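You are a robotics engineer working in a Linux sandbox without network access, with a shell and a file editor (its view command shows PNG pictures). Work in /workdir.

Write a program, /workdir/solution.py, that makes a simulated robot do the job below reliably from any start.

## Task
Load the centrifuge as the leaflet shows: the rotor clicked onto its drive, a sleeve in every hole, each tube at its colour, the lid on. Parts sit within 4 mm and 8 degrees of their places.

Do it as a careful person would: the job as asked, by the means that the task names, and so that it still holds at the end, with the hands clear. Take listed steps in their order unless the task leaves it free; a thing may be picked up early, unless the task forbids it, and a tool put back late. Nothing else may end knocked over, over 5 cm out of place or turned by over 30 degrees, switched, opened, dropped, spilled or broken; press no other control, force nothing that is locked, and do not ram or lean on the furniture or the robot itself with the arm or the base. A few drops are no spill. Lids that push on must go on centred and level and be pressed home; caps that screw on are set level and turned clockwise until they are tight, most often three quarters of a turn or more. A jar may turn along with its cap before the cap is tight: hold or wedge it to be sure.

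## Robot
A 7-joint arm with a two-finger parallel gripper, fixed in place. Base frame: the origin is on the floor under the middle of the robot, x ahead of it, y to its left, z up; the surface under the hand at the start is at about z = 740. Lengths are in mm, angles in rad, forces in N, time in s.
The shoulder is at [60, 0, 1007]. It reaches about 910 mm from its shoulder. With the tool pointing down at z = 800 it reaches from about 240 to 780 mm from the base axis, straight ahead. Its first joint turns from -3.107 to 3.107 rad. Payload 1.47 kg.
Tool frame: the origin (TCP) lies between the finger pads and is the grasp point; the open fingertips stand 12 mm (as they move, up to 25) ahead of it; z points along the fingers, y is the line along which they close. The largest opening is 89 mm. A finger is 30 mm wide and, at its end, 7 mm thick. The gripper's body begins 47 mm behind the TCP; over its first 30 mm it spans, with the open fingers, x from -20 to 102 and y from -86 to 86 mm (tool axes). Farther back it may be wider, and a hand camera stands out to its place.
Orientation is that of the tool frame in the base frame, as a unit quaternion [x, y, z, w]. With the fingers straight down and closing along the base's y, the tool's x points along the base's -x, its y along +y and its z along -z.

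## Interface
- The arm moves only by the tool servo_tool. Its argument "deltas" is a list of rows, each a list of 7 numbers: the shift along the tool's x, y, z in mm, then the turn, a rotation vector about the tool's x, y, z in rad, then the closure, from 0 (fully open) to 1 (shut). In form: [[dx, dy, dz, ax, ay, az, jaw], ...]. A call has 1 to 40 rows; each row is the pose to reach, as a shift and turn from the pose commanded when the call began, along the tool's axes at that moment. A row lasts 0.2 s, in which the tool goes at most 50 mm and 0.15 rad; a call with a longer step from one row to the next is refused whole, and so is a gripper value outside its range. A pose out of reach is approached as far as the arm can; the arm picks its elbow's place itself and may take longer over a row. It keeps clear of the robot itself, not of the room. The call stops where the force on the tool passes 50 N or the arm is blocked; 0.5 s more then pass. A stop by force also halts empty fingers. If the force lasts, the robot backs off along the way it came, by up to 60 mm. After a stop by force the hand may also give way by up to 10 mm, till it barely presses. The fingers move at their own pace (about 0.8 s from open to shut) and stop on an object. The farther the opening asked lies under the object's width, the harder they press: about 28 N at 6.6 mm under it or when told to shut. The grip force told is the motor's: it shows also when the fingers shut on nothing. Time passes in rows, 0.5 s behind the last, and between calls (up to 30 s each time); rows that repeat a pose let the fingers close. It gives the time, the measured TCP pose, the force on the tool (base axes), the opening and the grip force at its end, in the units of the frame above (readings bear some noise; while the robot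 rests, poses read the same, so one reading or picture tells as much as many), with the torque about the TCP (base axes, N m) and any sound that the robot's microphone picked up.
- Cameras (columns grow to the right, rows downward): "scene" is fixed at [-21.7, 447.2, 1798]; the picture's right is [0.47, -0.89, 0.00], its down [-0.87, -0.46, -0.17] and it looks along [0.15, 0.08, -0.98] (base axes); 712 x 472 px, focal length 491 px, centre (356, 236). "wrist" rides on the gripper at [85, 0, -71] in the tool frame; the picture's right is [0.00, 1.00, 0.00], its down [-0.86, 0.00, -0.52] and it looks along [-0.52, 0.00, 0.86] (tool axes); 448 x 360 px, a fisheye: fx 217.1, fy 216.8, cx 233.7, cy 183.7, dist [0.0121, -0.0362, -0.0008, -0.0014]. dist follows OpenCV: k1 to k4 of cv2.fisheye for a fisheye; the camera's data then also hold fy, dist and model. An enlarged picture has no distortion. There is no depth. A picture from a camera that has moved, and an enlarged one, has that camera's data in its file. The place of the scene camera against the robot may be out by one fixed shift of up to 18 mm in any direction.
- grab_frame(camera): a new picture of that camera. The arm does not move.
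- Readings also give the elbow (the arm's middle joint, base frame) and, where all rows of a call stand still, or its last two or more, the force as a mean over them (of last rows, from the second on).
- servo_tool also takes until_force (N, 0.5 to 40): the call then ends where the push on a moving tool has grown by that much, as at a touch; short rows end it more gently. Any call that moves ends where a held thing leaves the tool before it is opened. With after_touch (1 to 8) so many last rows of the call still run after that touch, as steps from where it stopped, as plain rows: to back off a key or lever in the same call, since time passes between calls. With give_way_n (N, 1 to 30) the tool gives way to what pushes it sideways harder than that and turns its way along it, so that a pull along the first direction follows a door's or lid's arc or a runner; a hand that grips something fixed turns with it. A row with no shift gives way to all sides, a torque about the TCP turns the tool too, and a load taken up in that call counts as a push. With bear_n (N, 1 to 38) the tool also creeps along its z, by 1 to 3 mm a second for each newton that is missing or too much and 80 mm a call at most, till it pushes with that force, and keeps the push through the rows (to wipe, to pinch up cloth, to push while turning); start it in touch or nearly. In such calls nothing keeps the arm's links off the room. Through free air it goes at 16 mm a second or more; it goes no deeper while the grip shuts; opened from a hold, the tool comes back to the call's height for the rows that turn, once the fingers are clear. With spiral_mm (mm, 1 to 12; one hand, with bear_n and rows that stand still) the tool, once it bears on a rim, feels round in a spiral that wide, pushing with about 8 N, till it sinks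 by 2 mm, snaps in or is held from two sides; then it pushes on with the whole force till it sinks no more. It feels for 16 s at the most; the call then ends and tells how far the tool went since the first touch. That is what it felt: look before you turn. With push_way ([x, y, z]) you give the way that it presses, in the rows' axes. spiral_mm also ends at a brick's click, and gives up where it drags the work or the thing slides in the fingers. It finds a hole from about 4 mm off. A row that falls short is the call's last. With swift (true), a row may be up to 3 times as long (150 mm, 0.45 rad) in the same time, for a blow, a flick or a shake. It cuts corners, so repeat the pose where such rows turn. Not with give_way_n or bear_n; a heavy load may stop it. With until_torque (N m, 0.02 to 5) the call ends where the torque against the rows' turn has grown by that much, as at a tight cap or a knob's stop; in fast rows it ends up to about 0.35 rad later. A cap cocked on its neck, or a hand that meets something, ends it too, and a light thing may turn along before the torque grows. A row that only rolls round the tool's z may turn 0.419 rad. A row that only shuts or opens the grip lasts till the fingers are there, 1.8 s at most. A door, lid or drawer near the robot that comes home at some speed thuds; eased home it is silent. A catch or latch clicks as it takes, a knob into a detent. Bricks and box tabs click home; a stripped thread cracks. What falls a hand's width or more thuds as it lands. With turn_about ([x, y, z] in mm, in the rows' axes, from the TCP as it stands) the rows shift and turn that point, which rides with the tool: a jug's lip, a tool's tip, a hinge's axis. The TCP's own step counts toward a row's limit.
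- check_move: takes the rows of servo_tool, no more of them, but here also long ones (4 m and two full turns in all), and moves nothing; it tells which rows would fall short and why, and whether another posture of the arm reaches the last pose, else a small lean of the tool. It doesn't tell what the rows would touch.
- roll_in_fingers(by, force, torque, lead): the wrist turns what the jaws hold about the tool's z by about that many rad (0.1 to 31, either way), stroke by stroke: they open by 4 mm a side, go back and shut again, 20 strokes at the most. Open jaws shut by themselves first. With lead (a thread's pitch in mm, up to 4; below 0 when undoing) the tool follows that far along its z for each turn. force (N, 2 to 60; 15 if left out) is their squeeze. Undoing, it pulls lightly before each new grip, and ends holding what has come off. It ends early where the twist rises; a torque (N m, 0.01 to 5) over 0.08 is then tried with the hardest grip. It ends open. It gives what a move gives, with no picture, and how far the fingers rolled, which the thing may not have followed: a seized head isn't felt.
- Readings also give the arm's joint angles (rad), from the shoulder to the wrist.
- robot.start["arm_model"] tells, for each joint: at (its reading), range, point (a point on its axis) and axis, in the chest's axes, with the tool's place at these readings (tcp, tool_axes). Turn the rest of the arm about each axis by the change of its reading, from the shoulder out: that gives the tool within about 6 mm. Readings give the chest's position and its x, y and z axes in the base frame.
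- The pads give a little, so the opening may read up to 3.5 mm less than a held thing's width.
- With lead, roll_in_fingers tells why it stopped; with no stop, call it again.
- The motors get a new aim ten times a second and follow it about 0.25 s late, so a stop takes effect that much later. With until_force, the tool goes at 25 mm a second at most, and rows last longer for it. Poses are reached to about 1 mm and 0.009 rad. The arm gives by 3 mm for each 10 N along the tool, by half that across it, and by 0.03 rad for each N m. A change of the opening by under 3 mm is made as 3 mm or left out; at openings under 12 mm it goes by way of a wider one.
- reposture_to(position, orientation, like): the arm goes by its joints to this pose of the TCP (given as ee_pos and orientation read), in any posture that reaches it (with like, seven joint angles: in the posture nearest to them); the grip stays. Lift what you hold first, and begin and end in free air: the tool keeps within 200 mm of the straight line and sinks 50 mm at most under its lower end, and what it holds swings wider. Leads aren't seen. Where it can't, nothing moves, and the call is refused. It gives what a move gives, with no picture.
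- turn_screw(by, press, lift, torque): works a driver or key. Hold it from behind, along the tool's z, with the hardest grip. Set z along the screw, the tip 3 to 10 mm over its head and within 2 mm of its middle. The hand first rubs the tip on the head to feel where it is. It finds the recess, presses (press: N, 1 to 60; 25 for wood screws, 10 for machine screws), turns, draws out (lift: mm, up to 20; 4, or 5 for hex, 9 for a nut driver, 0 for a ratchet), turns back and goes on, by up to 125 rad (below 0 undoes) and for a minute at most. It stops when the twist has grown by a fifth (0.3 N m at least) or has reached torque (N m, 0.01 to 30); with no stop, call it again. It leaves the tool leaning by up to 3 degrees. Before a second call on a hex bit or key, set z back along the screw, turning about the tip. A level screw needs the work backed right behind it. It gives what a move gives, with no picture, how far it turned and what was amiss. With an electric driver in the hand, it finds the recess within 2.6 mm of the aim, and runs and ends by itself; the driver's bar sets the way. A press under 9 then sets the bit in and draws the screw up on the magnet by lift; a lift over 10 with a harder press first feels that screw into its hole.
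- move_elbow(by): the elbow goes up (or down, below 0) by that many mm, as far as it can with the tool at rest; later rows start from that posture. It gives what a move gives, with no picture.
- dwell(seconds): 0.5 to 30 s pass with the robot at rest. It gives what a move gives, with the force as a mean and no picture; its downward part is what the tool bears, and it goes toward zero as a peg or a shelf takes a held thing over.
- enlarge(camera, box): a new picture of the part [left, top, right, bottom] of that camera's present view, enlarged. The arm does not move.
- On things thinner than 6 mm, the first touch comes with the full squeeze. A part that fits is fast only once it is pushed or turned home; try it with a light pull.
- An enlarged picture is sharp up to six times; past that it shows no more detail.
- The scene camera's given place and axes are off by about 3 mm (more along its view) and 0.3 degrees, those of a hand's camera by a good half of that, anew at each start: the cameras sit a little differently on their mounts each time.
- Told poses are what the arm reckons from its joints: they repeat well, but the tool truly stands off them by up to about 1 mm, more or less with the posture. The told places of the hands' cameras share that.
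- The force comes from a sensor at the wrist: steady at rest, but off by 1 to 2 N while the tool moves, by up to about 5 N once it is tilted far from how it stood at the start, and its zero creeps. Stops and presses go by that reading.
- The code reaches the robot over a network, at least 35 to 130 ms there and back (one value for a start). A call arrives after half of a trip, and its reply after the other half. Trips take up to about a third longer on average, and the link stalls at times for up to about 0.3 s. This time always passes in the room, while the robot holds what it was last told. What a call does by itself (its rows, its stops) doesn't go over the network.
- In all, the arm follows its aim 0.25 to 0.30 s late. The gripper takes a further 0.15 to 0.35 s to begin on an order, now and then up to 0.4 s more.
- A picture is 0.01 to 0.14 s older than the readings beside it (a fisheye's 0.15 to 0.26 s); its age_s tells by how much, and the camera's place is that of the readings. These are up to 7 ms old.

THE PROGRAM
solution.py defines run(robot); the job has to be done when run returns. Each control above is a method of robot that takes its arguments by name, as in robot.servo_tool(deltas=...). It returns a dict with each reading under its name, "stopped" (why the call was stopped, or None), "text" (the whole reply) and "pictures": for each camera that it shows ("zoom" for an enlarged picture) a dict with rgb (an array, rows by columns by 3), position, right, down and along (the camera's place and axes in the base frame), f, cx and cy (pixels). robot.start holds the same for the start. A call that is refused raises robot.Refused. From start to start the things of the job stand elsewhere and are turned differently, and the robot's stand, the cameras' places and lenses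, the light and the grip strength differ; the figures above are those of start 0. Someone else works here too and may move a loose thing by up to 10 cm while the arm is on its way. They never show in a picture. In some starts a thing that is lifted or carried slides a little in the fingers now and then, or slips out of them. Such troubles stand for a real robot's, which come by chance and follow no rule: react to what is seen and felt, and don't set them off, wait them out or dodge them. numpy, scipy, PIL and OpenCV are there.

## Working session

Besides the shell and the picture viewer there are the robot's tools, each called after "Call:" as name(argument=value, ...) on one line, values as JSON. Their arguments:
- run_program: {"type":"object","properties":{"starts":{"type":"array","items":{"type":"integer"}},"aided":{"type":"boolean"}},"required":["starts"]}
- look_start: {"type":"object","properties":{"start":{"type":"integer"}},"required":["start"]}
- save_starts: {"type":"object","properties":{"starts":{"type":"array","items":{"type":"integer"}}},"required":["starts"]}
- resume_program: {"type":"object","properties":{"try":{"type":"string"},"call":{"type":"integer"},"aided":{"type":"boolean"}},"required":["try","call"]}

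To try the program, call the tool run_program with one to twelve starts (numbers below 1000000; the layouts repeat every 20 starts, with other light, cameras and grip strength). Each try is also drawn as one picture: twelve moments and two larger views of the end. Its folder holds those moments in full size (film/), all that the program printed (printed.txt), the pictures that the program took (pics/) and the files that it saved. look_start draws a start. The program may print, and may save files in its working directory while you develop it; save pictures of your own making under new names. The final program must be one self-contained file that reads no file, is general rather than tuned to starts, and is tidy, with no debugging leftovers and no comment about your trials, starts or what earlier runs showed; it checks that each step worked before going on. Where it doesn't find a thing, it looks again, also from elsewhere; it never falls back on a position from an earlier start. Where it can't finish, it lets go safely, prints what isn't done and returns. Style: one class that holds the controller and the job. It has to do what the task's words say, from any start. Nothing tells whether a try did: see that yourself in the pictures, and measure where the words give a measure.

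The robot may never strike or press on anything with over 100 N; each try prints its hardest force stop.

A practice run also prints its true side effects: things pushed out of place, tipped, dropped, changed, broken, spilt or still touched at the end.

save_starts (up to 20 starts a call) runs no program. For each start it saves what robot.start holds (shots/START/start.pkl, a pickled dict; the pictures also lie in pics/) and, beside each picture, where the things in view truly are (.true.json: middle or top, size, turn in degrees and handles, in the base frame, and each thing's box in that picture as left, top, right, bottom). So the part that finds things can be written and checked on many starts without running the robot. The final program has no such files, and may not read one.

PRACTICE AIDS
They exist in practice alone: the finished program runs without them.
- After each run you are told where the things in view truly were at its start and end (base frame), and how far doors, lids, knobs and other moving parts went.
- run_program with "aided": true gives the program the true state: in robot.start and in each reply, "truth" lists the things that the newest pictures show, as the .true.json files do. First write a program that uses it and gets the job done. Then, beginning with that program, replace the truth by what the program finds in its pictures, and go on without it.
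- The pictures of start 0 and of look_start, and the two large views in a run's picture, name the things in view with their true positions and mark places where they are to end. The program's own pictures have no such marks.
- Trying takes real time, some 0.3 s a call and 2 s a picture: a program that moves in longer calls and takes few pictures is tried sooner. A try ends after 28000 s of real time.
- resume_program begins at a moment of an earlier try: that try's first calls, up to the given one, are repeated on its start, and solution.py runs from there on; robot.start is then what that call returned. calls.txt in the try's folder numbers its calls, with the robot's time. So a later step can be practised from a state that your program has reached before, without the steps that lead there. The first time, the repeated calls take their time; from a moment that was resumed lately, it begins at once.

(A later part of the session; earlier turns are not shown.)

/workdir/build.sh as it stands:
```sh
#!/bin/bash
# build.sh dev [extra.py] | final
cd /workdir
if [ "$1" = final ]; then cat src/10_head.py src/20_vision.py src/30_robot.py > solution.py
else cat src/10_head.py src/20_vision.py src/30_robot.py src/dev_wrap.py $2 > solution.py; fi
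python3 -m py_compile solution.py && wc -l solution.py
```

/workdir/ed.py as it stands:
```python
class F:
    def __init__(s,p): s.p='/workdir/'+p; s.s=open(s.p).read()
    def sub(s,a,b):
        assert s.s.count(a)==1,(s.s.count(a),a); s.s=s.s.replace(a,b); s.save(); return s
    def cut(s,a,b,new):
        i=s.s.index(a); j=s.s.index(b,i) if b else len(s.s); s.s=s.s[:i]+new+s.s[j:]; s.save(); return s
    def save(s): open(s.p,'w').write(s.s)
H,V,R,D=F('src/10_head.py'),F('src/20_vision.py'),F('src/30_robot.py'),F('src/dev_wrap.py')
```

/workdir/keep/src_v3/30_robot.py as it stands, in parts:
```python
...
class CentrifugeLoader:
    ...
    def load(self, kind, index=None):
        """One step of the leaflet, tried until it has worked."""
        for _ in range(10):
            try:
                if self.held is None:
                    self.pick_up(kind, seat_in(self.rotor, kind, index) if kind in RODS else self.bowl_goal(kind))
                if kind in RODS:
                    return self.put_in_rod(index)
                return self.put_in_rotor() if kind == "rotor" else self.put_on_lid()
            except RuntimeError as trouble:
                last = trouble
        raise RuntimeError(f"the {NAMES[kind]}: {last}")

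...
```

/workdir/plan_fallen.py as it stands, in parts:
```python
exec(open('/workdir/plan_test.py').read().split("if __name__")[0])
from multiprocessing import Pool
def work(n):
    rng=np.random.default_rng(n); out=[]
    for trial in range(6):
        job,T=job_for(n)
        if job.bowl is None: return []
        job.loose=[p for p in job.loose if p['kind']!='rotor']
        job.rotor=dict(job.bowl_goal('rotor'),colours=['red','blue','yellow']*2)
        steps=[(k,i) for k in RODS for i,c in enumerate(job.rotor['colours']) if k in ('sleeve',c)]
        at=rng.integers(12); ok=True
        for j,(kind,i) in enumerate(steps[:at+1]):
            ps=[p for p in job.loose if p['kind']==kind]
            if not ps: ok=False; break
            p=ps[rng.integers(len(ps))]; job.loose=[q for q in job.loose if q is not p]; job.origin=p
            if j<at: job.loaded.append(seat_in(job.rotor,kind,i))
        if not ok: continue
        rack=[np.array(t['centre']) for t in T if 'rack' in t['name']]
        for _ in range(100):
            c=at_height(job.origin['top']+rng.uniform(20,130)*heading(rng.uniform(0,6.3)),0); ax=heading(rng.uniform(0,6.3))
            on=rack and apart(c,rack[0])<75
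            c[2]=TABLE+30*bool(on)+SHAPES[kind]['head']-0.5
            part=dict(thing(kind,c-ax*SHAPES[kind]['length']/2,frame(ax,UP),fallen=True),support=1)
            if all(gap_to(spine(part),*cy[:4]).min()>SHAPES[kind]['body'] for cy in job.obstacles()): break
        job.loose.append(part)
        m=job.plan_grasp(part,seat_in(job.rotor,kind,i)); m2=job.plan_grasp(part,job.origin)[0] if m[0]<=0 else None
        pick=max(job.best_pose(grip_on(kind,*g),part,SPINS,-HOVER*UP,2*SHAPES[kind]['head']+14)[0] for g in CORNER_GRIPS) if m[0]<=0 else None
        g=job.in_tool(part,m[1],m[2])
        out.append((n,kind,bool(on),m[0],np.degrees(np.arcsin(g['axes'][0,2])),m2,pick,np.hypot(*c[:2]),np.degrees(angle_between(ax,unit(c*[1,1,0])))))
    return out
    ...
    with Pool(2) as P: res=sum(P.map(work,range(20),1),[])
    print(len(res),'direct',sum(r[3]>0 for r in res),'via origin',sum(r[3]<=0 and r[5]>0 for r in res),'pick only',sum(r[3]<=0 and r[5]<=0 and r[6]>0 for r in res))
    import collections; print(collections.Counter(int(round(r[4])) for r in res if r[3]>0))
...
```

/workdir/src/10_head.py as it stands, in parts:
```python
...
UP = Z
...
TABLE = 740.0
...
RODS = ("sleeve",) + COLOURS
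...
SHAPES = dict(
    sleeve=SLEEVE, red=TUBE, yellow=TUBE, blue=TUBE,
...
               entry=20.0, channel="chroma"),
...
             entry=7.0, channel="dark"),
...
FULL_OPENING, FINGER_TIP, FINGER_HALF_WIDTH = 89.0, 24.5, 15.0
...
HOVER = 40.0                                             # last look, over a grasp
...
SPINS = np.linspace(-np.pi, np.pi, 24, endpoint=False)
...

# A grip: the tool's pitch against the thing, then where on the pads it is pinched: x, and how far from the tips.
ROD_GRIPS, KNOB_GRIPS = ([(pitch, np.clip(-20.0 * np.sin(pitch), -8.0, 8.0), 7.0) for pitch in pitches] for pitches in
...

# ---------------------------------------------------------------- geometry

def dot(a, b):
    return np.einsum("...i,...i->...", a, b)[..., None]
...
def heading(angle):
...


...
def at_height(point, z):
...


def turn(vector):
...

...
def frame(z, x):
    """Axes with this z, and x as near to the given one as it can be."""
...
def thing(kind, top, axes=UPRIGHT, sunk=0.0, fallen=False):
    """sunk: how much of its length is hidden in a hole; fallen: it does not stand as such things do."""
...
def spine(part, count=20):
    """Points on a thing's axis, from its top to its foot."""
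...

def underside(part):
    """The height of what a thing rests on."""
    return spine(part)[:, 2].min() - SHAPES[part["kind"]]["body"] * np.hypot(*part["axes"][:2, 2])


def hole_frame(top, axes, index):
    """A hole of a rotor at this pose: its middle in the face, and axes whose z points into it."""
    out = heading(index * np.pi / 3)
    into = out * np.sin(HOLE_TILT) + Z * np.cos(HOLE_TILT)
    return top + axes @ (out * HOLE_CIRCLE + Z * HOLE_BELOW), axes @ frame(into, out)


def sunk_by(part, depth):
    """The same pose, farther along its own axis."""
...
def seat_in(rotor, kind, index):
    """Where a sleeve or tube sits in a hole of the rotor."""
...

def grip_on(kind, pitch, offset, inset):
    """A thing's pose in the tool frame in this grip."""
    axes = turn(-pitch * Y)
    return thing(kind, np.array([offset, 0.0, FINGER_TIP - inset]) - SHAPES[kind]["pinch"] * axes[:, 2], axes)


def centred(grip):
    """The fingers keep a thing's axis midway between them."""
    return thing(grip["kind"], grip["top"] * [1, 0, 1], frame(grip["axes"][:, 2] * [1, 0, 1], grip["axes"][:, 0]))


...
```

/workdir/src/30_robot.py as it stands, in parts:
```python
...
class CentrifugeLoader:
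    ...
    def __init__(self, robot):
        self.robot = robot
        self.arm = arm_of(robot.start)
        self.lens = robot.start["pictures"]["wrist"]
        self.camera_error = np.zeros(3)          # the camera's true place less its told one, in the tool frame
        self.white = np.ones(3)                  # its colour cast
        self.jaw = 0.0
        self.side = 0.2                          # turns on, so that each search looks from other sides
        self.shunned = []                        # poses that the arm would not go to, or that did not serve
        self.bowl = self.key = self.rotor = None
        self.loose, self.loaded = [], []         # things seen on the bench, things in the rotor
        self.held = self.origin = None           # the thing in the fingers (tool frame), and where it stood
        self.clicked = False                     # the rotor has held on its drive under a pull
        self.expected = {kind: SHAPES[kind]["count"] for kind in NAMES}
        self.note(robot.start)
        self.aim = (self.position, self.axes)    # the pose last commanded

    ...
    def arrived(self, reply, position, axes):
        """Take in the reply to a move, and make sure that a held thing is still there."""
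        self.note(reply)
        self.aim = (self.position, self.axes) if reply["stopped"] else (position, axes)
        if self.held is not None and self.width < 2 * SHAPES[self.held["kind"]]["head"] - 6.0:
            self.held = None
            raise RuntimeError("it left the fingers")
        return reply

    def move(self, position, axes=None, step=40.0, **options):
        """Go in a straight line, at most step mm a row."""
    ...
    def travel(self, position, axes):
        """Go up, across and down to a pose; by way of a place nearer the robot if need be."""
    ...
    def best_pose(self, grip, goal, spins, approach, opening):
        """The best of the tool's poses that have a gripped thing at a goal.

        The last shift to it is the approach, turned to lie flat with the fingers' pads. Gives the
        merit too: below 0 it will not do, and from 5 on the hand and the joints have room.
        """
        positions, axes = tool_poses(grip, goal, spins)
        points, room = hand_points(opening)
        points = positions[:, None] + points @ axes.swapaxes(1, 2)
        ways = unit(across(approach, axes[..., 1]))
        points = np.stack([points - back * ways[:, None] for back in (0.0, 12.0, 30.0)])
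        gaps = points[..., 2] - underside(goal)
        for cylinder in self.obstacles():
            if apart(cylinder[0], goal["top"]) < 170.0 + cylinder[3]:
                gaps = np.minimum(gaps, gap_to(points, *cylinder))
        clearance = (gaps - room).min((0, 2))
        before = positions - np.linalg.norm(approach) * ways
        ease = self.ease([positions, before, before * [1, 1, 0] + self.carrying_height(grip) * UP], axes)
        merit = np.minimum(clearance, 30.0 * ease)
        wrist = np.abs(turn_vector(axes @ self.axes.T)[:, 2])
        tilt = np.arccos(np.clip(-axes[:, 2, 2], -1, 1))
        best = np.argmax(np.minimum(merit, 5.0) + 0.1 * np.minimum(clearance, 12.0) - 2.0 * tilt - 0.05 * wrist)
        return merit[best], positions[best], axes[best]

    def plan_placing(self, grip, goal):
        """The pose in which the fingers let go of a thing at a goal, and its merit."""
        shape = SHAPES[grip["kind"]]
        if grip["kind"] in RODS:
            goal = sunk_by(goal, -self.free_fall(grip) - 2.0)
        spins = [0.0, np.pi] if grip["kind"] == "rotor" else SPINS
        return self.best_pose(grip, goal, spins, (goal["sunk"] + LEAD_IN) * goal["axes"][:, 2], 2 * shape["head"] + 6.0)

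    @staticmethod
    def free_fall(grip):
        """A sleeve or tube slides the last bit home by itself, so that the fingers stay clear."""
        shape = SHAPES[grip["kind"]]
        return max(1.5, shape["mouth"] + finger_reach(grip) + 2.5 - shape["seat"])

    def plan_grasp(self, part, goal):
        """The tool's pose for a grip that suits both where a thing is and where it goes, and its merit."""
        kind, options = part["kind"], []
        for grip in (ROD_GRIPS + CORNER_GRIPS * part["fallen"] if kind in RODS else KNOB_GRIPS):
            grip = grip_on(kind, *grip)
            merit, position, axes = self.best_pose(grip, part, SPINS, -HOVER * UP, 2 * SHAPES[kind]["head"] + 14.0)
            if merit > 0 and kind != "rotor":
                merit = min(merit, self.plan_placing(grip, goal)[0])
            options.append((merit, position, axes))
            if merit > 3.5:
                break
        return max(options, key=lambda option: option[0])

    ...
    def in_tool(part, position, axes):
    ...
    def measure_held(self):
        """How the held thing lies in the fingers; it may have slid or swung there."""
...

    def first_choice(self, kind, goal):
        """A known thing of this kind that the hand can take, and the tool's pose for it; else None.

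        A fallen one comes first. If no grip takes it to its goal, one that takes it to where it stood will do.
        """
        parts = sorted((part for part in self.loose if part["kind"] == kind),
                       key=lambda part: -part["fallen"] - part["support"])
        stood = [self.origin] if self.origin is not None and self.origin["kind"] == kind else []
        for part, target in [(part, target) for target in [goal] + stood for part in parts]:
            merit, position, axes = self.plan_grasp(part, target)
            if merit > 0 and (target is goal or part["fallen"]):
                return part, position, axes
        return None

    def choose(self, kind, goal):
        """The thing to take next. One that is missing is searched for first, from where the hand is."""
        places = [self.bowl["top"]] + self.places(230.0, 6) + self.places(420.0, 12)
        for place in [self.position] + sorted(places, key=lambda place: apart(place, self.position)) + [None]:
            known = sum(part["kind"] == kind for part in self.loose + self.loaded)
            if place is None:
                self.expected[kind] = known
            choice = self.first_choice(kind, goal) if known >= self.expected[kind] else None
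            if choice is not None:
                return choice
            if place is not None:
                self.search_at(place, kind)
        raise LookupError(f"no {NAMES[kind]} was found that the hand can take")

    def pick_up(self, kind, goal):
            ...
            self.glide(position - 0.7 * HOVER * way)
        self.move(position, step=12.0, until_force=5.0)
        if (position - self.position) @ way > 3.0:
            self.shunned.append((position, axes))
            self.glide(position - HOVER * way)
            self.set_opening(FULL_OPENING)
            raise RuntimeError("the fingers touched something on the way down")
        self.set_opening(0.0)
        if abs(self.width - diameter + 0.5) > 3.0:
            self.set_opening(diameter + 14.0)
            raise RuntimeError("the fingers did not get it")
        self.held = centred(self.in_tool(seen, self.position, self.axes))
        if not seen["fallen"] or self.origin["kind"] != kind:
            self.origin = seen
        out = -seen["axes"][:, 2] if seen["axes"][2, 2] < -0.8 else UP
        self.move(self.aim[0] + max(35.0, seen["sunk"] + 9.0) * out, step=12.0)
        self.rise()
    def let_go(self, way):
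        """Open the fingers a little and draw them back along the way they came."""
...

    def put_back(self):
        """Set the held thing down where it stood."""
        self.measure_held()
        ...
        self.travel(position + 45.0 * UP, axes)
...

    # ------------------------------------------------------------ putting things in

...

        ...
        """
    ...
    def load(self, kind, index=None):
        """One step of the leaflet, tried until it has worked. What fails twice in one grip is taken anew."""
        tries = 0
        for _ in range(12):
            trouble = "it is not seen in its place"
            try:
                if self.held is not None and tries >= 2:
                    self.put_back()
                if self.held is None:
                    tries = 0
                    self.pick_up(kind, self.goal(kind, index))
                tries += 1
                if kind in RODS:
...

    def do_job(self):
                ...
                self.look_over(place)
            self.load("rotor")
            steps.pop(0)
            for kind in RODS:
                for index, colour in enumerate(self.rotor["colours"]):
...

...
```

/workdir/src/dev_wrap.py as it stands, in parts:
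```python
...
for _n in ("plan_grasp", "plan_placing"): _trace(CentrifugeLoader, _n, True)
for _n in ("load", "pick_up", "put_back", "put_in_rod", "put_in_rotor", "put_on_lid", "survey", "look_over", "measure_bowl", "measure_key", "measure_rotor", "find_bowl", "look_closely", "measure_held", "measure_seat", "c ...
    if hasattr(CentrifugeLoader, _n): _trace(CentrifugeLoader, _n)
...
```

```bash
cd /workdir && cat > tmp/e9.py <<'E'
import sys; sys.path.insert(0,'/workdir')
from ed import *
H.cut('# A grip: the tool','\n\n# ---------------------------------------------------------------- geometry','''# A grip: the tool's pitch against the thing; where on the pads it is pinched (x, and how far from the
# tips); and at what share of its length, if not at its head. A lying thing is taken with the pads' lower corner.
KNOB_GRIPS, ROD_GRIPS = ([(pitch, np.clip(-20.0 * np.sin(pitch), -8.0, 8.0), 7.0, 0.0) for pitch in pitches]
                         for pitches in ((0.0, 0.2, 0.44, 0.65, -0.44), (-0.2, 0.0, -0.44, 0.2, 0.44, -0.65, 0.65)))
LOW_GRIPS = [(side * pitch, 10.0 * side * np.sign(np.cos(pitch)), 5.0, share) for share in (0.0, 0.5, 0.8)
             for side in (-1, 1) for pitch in (0.8, 0.6, 1.0, 1.2, 1.4, 1.7, 2.0, 2.3)]
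''')
H.cut('def underside(part):','def hole_frame','''def ground_of(part):
    """The height of the surface that a thing lies on, or stands in."""
    tilt = np.hypot(*part["axes"][:2, 2])
    return spine(part)[:, 2].min() + (part["sunk"] if tilt < 0.1 else -tilt * SHAPES[part["kind"]]["body"])


''')
H.cut('def grip_on(','def centred','''def grip_on(kind, pitch, offset, inset, share):
    """A thing's pose in the tool frame in this grip."""
    axes, depth = turn(-pitch * Y), max(SHAPES[kind]["pinch"], share * SHAPES[kind]["length"])
    return thing(kind, np.array([offset, 0.0, FINGER_TIP - inset]) - depth * axes[:, 2], axes)


def is_pinched(kind, opening):
    """Whether such a thing is between fingers that have stopped at this opening."""
    head, body = SHAPES[kind]["head"], SHAPES[kind]["body"]
    return 2 * min(head, body) - 4.5 < opening < 2 * head + 2.5


''')
R.sub('underside(goal)','ground_of(goal)')
R.sub('''self.width < 2 * SHAPES[self.held["kind"]]["head"] - 6.0:''','''self.width < 10.0:''')
R.sub('abs(self.width - diameter + 0.5) > 3.0','not is_pinched(kind, self.width)')
R.sub('''        shape = SHAPES[grip["kind"]]
        if grip["kind"] in RODS:
            goal = sunk_by(goal, -self.free_fall(grip) - 2.0)
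''','''        shape = SHAPES[grip["kind"]]
        if grip["kind"] in RODS:
            if self.free_fall(grip) > goal["sunk"] - 26.0:
                return -1.0, None, None
            goal = sunk_by(goal, -self.free_fall(grip) - 2.0)
''')
R.cut('    def plan_grasp(self, part, goal):','    @staticmethod\n    def in_tool','''    def plan_grasp(self, part, goal=None):
        """The tool's pose for a grip that suits where a thing is, and where it goes if that is given; and its merit."""
        kind, options = part["kind"], []
        for grip in (ROD_GRIPS + LOW_GRIPS * part["fallen"] if kind in RODS else KNOB_GRIPS):
            grip = grip_on(kind, *grip)
            merit, position, axes = self.best_pose(grip, part, SPINS, -HOVER * UP, 2 * SHAPES[kind]["head"] + 14.0)
            if merit > 0 and goal is not None:
                merit = min(merit, self.plan_placing(grip, goal)[0])
            options.append((merit, position, axes))
            if merit > 3.5:
                break
        return max(options, key=lambda option: option[0])

''')
R.cut('    def first_choice(self, kind, goal):','    def choose','''    def first_choice(self, kind, goal):
        """A known thing of this kind that the hand can take, and the tool's pose for it; else None.

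        A fallen one comes first. If no grip takes any to the goal, a fallen one is taken in any grip.
        """
        parts = sorted((part for part in self.loose if part["kind"] == kind),
                       key=lambda part: -part["fallen"] - part["support"])
        for part, target in [(part, goal) for part in parts] + [(part, None) for part in parts if part["fallen"]]:
            merit, position, axes = self.plan_grasp(part, None if kind == "rotor" else target)
            if merit > 0:
                return part, position, axes
        return None

''')
R.cut('    def put_back(self):','    # ------------------------------------------------------------ putting things in','''    def put_down(self, goal=None):
        """Set the held thing down where it stood, or else lay it where the rotor stood.

        With a goal, it is put so that it can be taken there next.
        """
        kind, targets, options = self.held["kind"], [self.origin], []
        if kind in RODS:
            middle = at_height(self.spare_place, TABLE + SHAPES[kind]["head"])
            targets += [thing(kind, middle - way * SHAPES[kind]["length"] / 2, frame(way, UP), fallen=True)
                        for way in heading(SPINS[::2])]
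        self.measure_held()
        for target in targets:
            merit, position, axes = self.best_pose(self.held, target, SPINS, -HOVER * UP, self.width + 7.0)
            usable = merit > 0 and (goal is None or self.plan_grasp(target, goal)[0] > 0.5)
            options.append((usable, merit, position, axes))
            if usable:
                break
        _, _, position, axes = max(options, key=lambda option: option[:2])
        self.travel(position + 45.0 * UP, axes)
        self.move(position - 4.0 * UP, step=5.0, until_force=5.0, give_way_n=2.0)
        self.let_go(-UP)

''')
R.sub('''                if self.held is not None and tries >= 2:
                    self.put_back()
                if self.held is None:
                    tries = 0
                    self.pick_up(kind, self.goal(kind, index))
''','''                if self.held is not None and tries >= 2:
                    self.put_down(goal)
                if self.held is None:
                    tries = 0
                    self.pick_up(kind, goal)
''')
R.sub('''        tries = 0
        for _ in range(12):''','''        goal, tries = self.goal(kind, index), 0
        for _ in range(16):''')
R.sub('''            self.load("rotor")
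''','''            self.load("rotor")
            self.spare_place = self.origin["top"]
''')
R.sub('''        self.clicked = False ''','''        self.spare_place = None                  # where the rotor stood
        self.clicked = False ''')
R.sub('self.put_back()','self.put_down()')
D.sub('"put_back"','"put_down"')
E
python3 tmp/e9.py && ./build.sh dev && python3 - <<'E'
import sys; sys.path.insert(0,'/workdir')
from ed import F
P=F('plan_fallen.py')
P.sub("m2=job.plan_grasp(part,job.origin)[0] if m[0]<=0 else None","m2=job.plan_grasp(part) if m[0]<=0 else None")
P.cut("        pick=max","        g=job.in_tool","""        pick=None
        if m2 is not None:
            held=job.in_tool(part,m2[1],m2[2]); m2=m2[0]; job.loose.pop(); mid=at_height(spare,TABLE+SHAPES[kind]['head'])
            tg=[thing(kind,mid-w*SHAPES[kind]['length']/2,frame(w,UP),fallen=True) for w in heading(SPINS[::2])]
            pick=sum(job.best_pose(held,t,SPINS,-HOVER*UP,30)[0]>0 and job.plan_grasp(t,seat_in(job.rotor,kind,i))[0]>0.5 for t in tg) if m2>0 else 0
""")
P.sub("        job.loose=[p for p in job.loose if p['kind']!='rotor']","        spare=[p['top'] for p in job.loose if p['kind']=='rotor']\n        if not spare: return []\n        spare=spare[0]\n        job.loose=[p for p in job.loose if p['kind']!='rotor']")
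P.sub("'via origin',sum(r[3]<=0 and r[5]>0 for r in res),'pick only',sum(r[3]<=0 and r[5]<=0 and r[6]>0 for r in res)","'via spare',sum(r[3]<=0 and r[6]>0 for r in res)")
P.sub("range(6):","range(10):")
E
export OMP_NUM_THREADS=1 OPENBLAS_NUM_THREADS=1; time python3 plan_fallen.py
```

```text
1418 solution.py
90 direct 48 via spare 27
Counter({-83: 12, 46: 9, 80: 6, -80: 6, 69: 6, 34: 3, -57: 3, 57: 2, -69: 1})
(6, 'sleeve', False) direct -0.5 pitch 65 origin 4.9 pick 10.0 r 425 ang 107
(6, 'sleeve', False) direct -2.3 pitch -57 origin -2.3 pick 0.0 r 393 ang 113
(6, 'yellow', False) direct -4.8 pitch -80 origin -4.8 pick 0.0 r 517 ang 170
(6, 'sleeve', False) direct -0.8 pitch 83 origin 4.9 pick 10.0 r 581 ang 58
(7, 'blue', False) direct -3.1 pitch 83 origin -3.1 pick 0.0 r 807 ang 101
(7, 'sleeve', False) direct -1.0 pitch 83 origin 3.5 pick 11.0 r 572 ang 167
(7, 'yellow', True) direct -1.2 pitch -83 origin 2.4 pick 4.0 r 671 ang 159
(8, 'yellow', False) direct -3.3 pitch 80 origin -3.3 pick 0.0 r 777 ang 96
(8, 'sleeve', False) direct -0.8 pitch 83 origin 5.8 pick 11.0 r 542 ang 176
(8, 'blue', False) direct -3.3 pitch 80 origin -3.3 pick 0.0 r 727 ang 27
(8, 'red', False) direct -7.9 pitch 57 origin -7.9 pick 0.0 r 831 ang 66
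(8, 'blue', False) direct -1.9 pitch -65 origin -1.9 pick 0.0 r 796 ang 165
(8, 'sleeve', True) direct -0.9 pitch 83 origin 2.3 pick 11.0 r 697 ang 153
(9, 'sleeve', False) direct -0.4 pitch 80 origin 4.9 pick 11.0 r 299 ang 3
(9, 'sleeve', False) direct -0.8 pitch 83 origin 4.9 pick 8.0 r 548 ang 37
(9, 'sleeve', False) direct -5.0 pitch -83 origin -5.0 pick 0.0 r 457 ang 48
(9, 'sleeve', False) direct -0.8 pitch 83 origin 4.6 pick 10.0 r 251 ang 54
(9, 'red', False) direct -3.6 pitch 65 origin -3.6 pick 0.0 r 484 ang 139
(9, 'sleeve', False) direct -0.1 pitch -48 origin 2.9 pick 10.0 r 218 ang 53
(9, 'yellow', False) direct -5.3 pitch 34 origin -5.3 pick 0.0 r 473 ang 162
(10, 'yellow', False) direct -1.0 pitch 65 origin 1.6 pick 11.0 r 771 ang 143
(10, 'blue', False) direct -1.0 pitch 80 origin 2.2 pick 11.0 r 727 ang 55
(10, 'sleeve', False) direct -1.0 pitch 83 origin 6.0 pick 11.0 r 385 ang 166
(10, 'sleeve', False) direct -1.0 pitch 80 origin 5.5 pick 11.0 r 590 ang 158
(10, 'yellow', False) direct -1.0 pitch 65 origin 1.3 pick 7.0 r 657 ang 173
(10, 'red', False) direct -3.3 pitch 80 origin -3.3 pick 0.0 r 778 ang 97
(11, 'sleeve', False) direct -0.6 pitch 80 origin 3.3 pick 9.0 r 595 ang 39
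(11, 'sleeve', False) direct -0.3 pitch 69 origin 4.5 pick 8.0 r 368 ang 162
(11, 'sleeve', False) direct -1.0 pitch 80 origin 0.6 pick 11.0 r 359 ang 119
(11, 'sleeve', False) direct -4.2 pitch -48 origin -4.2 pick 0.0 r 595 ang 69
(13, 'sleeve', False) direct -1.3 pitch 83 origin -1.3 pick 0.0 r 414 ang 57
(13, 'blue', False) direct -0.6 pitch -48 origin 2.6 pick 12.0 r 561 ang 52
(13, 'red', False) direct -1.0 pitch 65 origin 0.2 pick 9.0 r 575 ang 21
(13, 'sleeve', False) direct -0.3 pitch 69 origin 1.5 pick 12.0 r 255 ang 161
(13, 'sleeve', True) direct -0.7 pitch -69 origin 4.8 pick 12.0 r 503 ang 9
(14, 'sleeve', False) direct -0.8 pitch 83 origin 5.8 pick 8.0 r 516 ang 99
(14, 'sleeve', False) direct -0.8 pitch 65 origin 5.8 pick 7.0 r 579 ang 6
(14, 'blue', True) direct -0.4 pitch 83 origin 2.6 pick 1.0 r 626 ang 131
(16, 'red', False) direct -1.0 pitch 65 origin 1.6 pick 8.0 r 679 ang 79
(16, 'sleeve', False) direct -0.3 pitch -48 origin 4.8 pick 7.0 r 421 ang 27
(16, 'yellow', False) direct -0.8 pitch 34 origin -0.8 pick 0.0 r 647 ang 62
(16, 'sleeve', False) direct -0.8 pitch 83 origin -0.8 pick 0.0 r 553 ang 44
real	2m59.933s
user	5m28.024s
sys	0m0.100s
```

```bash
cd /workdir && ls && wc -l src/* && cat build.sh && cat src/10_head.py
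```

```text
__pycache__
base.py
build.sh
check.py
dev.py
ed.py
keep
mont.py
pics
plan_fallen.py
plan_test.py
rec.py
runs
shots
solution.py
src
start0
stray.py
sumlog.sh
tmp
vdev.py
  293 src/10_head.py
  422 src/20_vision.py
  599 src/30_robot.py
  104 src/dev_wrap.py
 1418 total
#!/bin/bash
# build.sh dev [extra.py] | final
cd /workdir
if [ "$1" = final ]; then cat src/10_head.py src/20_vision.py src/30_robot.py > solution.py
else cat src/10_head.py src/20_vision.py src/30_robot.py src/dev_wrap.py $2 > solution.py; fi
python3 -m py_compile solution.py && wc -l solution.py
"""Load a bench centrifuge: the rotor, six sleeves, six tubes by colour, the lid.

Things are found by fitting their known outlines to the edges in enlarged wrist pictures.
A thing's pose is the middle of its top and axes whose z runs from the top to the foot.
Lengths are in mm, angles in rad, forces in N, all in the base frame unless noted.
"""
import cv2
import numpy as np
from scipy import ndimage
from scipy.spatial.transform import Rotation

X, Y, Z = np.eye(3)
UP = Z
UPRIGHT = np.diag([1.0, -1.0, -1.0])
TABLE = 740.0
COLOURS = ("red", "yellow", "blue")                      # in the leaflet's order
RODS = ("sleeve",) + COLOURS
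NAMES = dict(rotor="rotor", sleeve="sleeve", lid="lid", **{colour: colour + " tube" for colour in COLOURS})
HUES = {"red": (-1.0, 14.0), "yellow": (50.0, 13.0), "blue": (223.0, 18.0)}     # middle, half width

BOWL_TOP, BOWL_INNER, BOWL_OUTER = TABLE + 112.0, 89.3, 95.6
KEY_TOP, KEY_HALF = TABLE + 93.0, (5.5, 2.5)             # the flat end of the drive
HOLE_CIRCLE, HOLE_BELOW, HOLE_TILT, RING_RADII = 50.0, 9.0, np.radians(25.0), (12.2, 16.0)
LID_PROFILE = np.array([[95.0, 66.0], [95.0, 64.0], [84.0, 36.0]])     # radius, depth
RACK_DEPTH, RACK_FLOOR = 26.0, 4.0
SWELL = 0.5                                              # pixels by which edges may be off their place

# count: how many there are; head: the radius that the fingers take; pinch: how far under the top they
# take it; rest: the height of the top where it stands at first; seat: that height when it is loaded
# (for sleeves and tubes over the rotor's face); mouth: where their foot enters.
SLEEVE = dict(count=6, length=62.0, head=13.0, head_length=12.0, body=10.5, pinch=6.0, rest=TABLE + 64.0,
              seat=12.0, mouth=0.0, bore=9.5, foot=2.5, channel="dark")
TUBE = dict(count=2, length=82.0, head=8.8, head_length=15.5, body=7.8, pinch=9.0, rest=TABLE + 86.0,
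            seat=34.5, mouth=12.0, band=27.5, foot=6.0, channel="colour")
SHAPES = dict(
    sleeve=SLEEVE, red=TUBE, yellow=TUBE, blue=TUBE,
    rotor=dict(count=1, length=42.0, head=15.0, body=82.0, pinch=9.0, rest=TABLE + 42.0, seat=TABLE + 117.0,
               entry=20.0, channel="chroma"),
    lid=dict(count=1, length=74.0, head=13.0, body=95.0, pinch=8.0, rest=TABLE + 74.0, seat=TABLE + 179.0,
             entry=7.0, channel="dark"),
    bowl=dict(length=112.0, body=100.0, rest=BOWL_TOP, channel="bright"),
    key=dict(rest=KEY_TOP, channel="colour"))

FULL_OPENING, FINGER_TIP, FINGER_HALF_WIDTH = 89.0, 24.5, 15.0
CAMERA_PLACE, CAMERA_PITCH = np.array([85.0, 0.0, -71.0]), 0.544      # in the tool frame
COLUMN_RADIUS = 80.0                                     # the robot's own foot
HOVER = 40.0                                             # last look, over a grasp
LEAD_IN = 22.0                                           # last look, before a foot enters its place
SPINS = np.linspace(-np.pi, np.pi, 24, endpoint=False)
SEARCH_HALF = 152.0                                      # half the width that one search covers

# A grip: the tool's pitch against the thing; where on the pads it is pinched (x, and how far from the
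# tips); and at what share of its length, if not at its head. A lying thing is taken with the pads' lower corner.
KNOB_GRIPS, ROD_GRIPS = ([(pitch, np.clip(-20.0 * np.sin(pitch), -8.0, 8.0), 7.0, 0.0) for pitch in pitches]
                         for pitches in ((0.0, 0.2, 0.44, 0.65, -0.44), (-0.2, 0.0, -0.44, 0.2, 0.44, -0.65, 0.65)))
LOW_GRIPS = [(side * pitch, 10.0 * side * np.sign(np.cos(pitch)), 5.0, share) for share in (0.0, 0.5, 0.8)
             for side in (-1, 1) for pitch in (0.8, 0.6, 1.0, 1.2, 1.4, 1.7, 2.0, 2.3)]


# ---------------------------------------------------------------- geometry

def dot(a, b):
    return np.einsum("...i,...i->...", a, b)[..., None]


def unit(v):
    v = np.asarray(v, float)
    return v / np.maximum(np.sqrt(dot(v, v)), 1e-9)


def across(v, axis):
    """The part of v that is square to a unit axis."""
    return v - dot(v, axis) * axis


def heading(angle):
    angle = np.asarray(angle, float)
    return np.stack([np.cos(angle), np.sin(angle), np.zeros_like(angle)], -1)


def bearing(v):
    return np.arctan2(v[..., 1], v[..., 0])


def apart(a, b):
    """Distance seen from above."""
    return np.linalg.norm((a - b)[..., :2], axis=-1)


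def at_height(point, z):
    return np.array([point[0], point[1], z])


def turn(vector):
    vector = np.array(vector, float)
    return Rotation.from_rotvec(vector.reshape(-1, 3)).as_matrix().reshape(vector.shape + (3,))


def turn_vector(matrix):
    return Rotation.from_matrix(matrix).as_rotvec()


def angle_between(a, b):
    return float(np.arccos(np.clip(a @ b, -1, 1)))


def frame(z, x):
    """Axes with this z, and x as near to the given one as it can be."""
    z = unit(z)
    x = unit(across(x, z))
    return np.stack(np.broadcast_arrays(x, np.cross(z, x), z), -1)


def lattice(*axes):
    return np.stack(np.meshgrid(*axes, indexing="ij"), -1).reshape(-1, len(axes)).astype(float)


def span(half, step):
    return np.linspace(-half, half, 2 * round(half / step) + 1)


def thing(kind, top, axes=UPRIGHT, sunk=0.0, fallen=False):
    """sunk: how much of its length is hidden in a hole; fallen: it does not stand as such things do."""
    return dict(kind=kind, top=np.array(top, float), axes=np.array(axes, float), sunk=sunk, fallen=fallen)


def spine(part, count=20):
    """Points on a thing's axis, from its top to its foot."""
    return part["top"] + np.outer(np.linspace(0, SHAPES[part["kind"]]["length"], count), part["axes"][:, 2])


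def middle_of(part):
    return spine(part, 3)[1]


def overlap(part, other):
    return np.linalg.norm(spine(part)[:, None] - spine(other), axis=-1).min() < 12.0


def ground_of(part):
    """The height of the surface that a thing lies on, or stands in."""
    tilt = np.hypot(*part["axes"][:2, 2])
    return spine(part)[:, 2].min() + (part["sunk"] if tilt < 0.1 else -tilt * SHAPES[part["kind"]]["body"])


def hole_frame(top, axes, index):
    """A hole of a rotor at this pose: its middle in the face, and axes whose z points into it."""
    out = heading(index * np.pi / 3)
    into = out * np.sin(HOLE_TILT) + Z * np.cos(HOLE_TILT)
    return top + axes @ (out * HOLE_CIRCLE + Z * HOLE_BELOW), axes @ frame(into, out)


def sunk_by(part, depth):
    """The same pose, farther along its own axis."""
    return dict(part, top=part["top"] + depth * part["axes"][:, 2])


def seat_in(rotor, kind, index):
    """Where a sleeve or tube sits in a hole of the rotor."""
    shape = SHAPES[kind]
    hole = thing(kind, *hole_frame(rotor["top"], rotor["axes"], index), shape["length"] - shape["seat"] + shape["mouth"])
    return sunk_by(hole, -shape["seat"])


def cylinders(part):
    """A thing as cylinders: (top, axis, length, radius)."""
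    shape, top, axis = SHAPES[part["kind"]], part["top"], part["axes"][:, 2]
    if part["kind"] in RODS:
        return [(top, axis, shape["head_length"], shape["head"]),
                (top, axis, shape["length"] - part["sunk"], shape["body"])]
    if part["kind"] == "rotor":
        faces = [hole_frame(top, part["axes"], index) for index in range(6)]
        return [(top, axis, shape["length"], shape["head"])] + [(at, hole[:, 2], 12.0, 33.0) for at, hole in faces]
    if part["kind"] == "lid":
        return [(top, axis, 22.0, shape["head"]), (top + 21.0 * axis, axis, 53.0, 40.0),
                (top + 26.0 * axis, axis, 48.0, shape["body"])]
    return [(top, axis, shape["length"], shape["body"], BOWL_INNER)]


def gap_to(points, top, axis, length, radius, hollow=-np.inf):
    """How far points lie outside a cylinder."""
    offsets = points - top
    depth = offsets @ axis
    out = np.sqrt(np.maximum(np.einsum("...i,...i", offsets, offsets) - depth ** 2, 0))
    side = np.maximum(out - radius, hollow - out)
    end = np.abs(depth - length / 2) - length / 2
    return np.hypot(np.maximum(side, 0), np.maximum(end, 0)) + np.minimum(np.maximum(side, end), 0)


def hull_of(cylinder, margin):
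    top, axis, length, radius = cylinder[:4]
    ring = heading(np.linspace(0, 2 * np.pi, 16)) @ frame(axis, [0.6, 0.7, 0.1]).T * (radius + margin)
    return np.vstack([top + ring - margin * axis, top + ring + length * axis])


def finger_tip(opening):
    """The fingers swing on 55 mm links, so their tips draw back as they open."""
    return FINGER_TIP - 55.0 + np.sqrt(55.0 ** 2 - (opening / 2 - 9.0) ** 2)


def hand_points(opening):
    """Points on the hand in the tool frame, and how much more room than a fingertip each needs."""
    pad, tip, width = opening / 2, finger_tip(opening), span(FINGER_HALF_WIDTH, 5.0)
    groups = [(lattice(width, [pad, pad + 7.0], tip - np.arange(0, 19, 6)), 0.0),
              (lattice(width[::2], [pad + 7.0], tip - np.arange(24, 43, 6)), 0.0),
              (lattice([-6.0, 0.0, 6.0], [pad + 15.0], tip - np.arange(7, 38, 6)), 0.0),
              (lattice([-10.0, 0.0, 10.0], [pad + 20.0], [tip - 43.0]), 1.0),
              (lattice(width[::2], [pad + 29.0], [tip - 58.0]), 4.0),
              (lattice([-20, 0, 20], [0, 25, 50, pad + 42.0], [-47.0, -77.0]), 6.0),
              (lattice([45, 70, 86, 102], [0, 18], [-47.0, -77.0]), 6.0),
              (lattice([0], [0], [-130.0, -190.0, -250.0]), 75.0)]
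    points = np.vstack([group * [1, side, 1] for group, _ in groups for side in (-1, 1)])
    return points, np.concatenate([np.full(2 * len(group), room) for group, room in groups])


def hand_hulls(opening):
    """Convex pieces of the hand that hide things from its camera, in the tool frame."""
    pad, tip = opening / 2, finger_tip(opening)
    width = [-FINGER_HALF_WIDTH - 1, FINGER_HALF_WIDTH + 1]
    pieces = [lattice(width, [pad - 0.8, pad + 8.5], [tip + 1.0, tip - 45.0]),
              lattice(width, [pad, pad + 13.0], [tip - 16.0, tip - 45.0]),
              np.vstack([lattice(width, [pad, pad + 19.0], [tip - 39.0]), lattice(width, [8.0, pad + 55.0], [-55.0])]),
              lattice([-25.0, 25.0], [0.0, 50.0], [-44.0, -60.0])]
    return [piece * [1, side, 1] for piece in pieces for side in (-1, 1)]


def grip_on(kind, pitch, offset, inset, share):
    """A thing's pose in the tool frame in this grip."""
    axes, depth = turn(-pitch * Y), max(SHAPES[kind]["pinch"], share * SHAPES[kind]["length"])
    return thing(kind, np.array([offset, 0.0, FINGER_TIP - inset]) - depth * axes[:, 2], axes)


def is_pinched(kind, opening):
    """Whether such a thing is between fingers that have stopped at this opening."""
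    head, body = SHAPES[kind]["head"], SHAPES[kind]["body"]
    return 2 * min(head, body) - 4.5 < opening < 2 * head + 2.5


def centred(grip):
    """The fingers keep a thing's axis midway between them."""
    return thing(grip["kind"], grip["top"] * [1, 0, 1], frame(grip["axes"][:, 2] * [1, 0, 1], grip["axes"][:, 0]))


def finger_reach(grip):
    """How far down a held thing the fingers' farthest corner lies."""
    corners = lattice([-FINGER_HALF_WIDTH, FINGER_HALF_WIDTH], [0.0], [FINGER_TIP])
    return ((corners - grip["top"]) @ grip["axes"][:, 2]).max()


def tool_poses(grip, goal, spins):
    """The tool's poses that have a gripped thing at a goal, spun about its axis by these angles."""
    axes = goal["axes"] @ turn(np.outer(spins, Z)) @ grip["axes"].T
    return goal["top"] - axes @ grip["top"], axes


# ---------------------------------------------------------------- the arm's joints

def arm_of(start):
    model, origin, chest = start["arm_model"], np.array(start["chest position"]), np.array(start["chest axes"])
    return dict(at=np.array(model["at"]), range=np.array(model["range"]), pivots=origin + model["point"] @ chest,
                shafts=unit(model["axis"] @ chest), tcp=origin + model["tcp"] @ chest,
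                tool=Rotation.from_matrix((model["tool_axes"] @ chest).T).as_matrix())


def forward(arm, joints):
    """For rows of joint angles: the tool's place and axes, and each joint's pivot and shaft."""
    axes, shift, pivots, shafts = np.tile(np.eye(3), (len(joints), 1, 1)), np.zeros(3), [], []
    for pivot, shaft, angles in zip(arm["pivots"], arm["shafts"], (joints - arm["at"]).T):
        pivots.append(axes @ pivot + shift)
        shafts.append(axes @ shaft)
        axes = axes @ turn(np.outer(angles, shaft))
        shift = pivots[-1] - axes @ pivot
    return axes @ arm["tcp"] + shift, axes @ arm["tool"], np.stack(pivots, 1), np.stack(shafts, 1)


def solve(arm, positions, axes):
    """Joint angles for tool poses, the elbow upright, and their margin to limits (below 0: out of reach)."""
    joints = np.tile([0.0, 0.1, 0.0, 1.6, 0.0, 1.4, 0.0], (len(positions), 1))
    joints[:, 0] = bearing(positions - arm["pivots"][0])
    joints[:, 6] = joints[:, 0] - bearing(axes[..., 0] + axes[..., 1] @ turn(Z * np.pi / 2))
    for _ in range(20):
        tcp, tool, pivots, shafts = forward(arm, joints)
        error = np.hstack([(positions - tcp) / 300, turn_vector(axes @ tool.swapaxes(1, 2))])
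        slopes = np.concatenate([np.cross(shafts, tcp[:, None] - pivots) / 300, shafts], -1)
        slopes[:, 2] = 0
        step = (slopes @ np.linalg.solve(slopes.swapaxes(1, 2) @ slopes + 1e-3 * np.eye(6), error[..., None]))[..., 0]
        joints += step / np.maximum(np.abs(step).max(1, keepdims=True) / 0.5, 1)
    joints = (joints + np.pi) % (2 * np.pi) - np.pi
    margins = np.column_stack([joints - arm["range"][:, 0] - 0.1, arm["range"][:, 1] - joints - 0.1,
                               joints[:, 3] - 0.65, np.abs(joints[:, 5]) - 0.05, 2.0 - np.abs(joints[:, 4])])
    return joints, np.where(np.linalg.norm(error, axis=1) < 3e-3, margins.min(1), -1.0)
```

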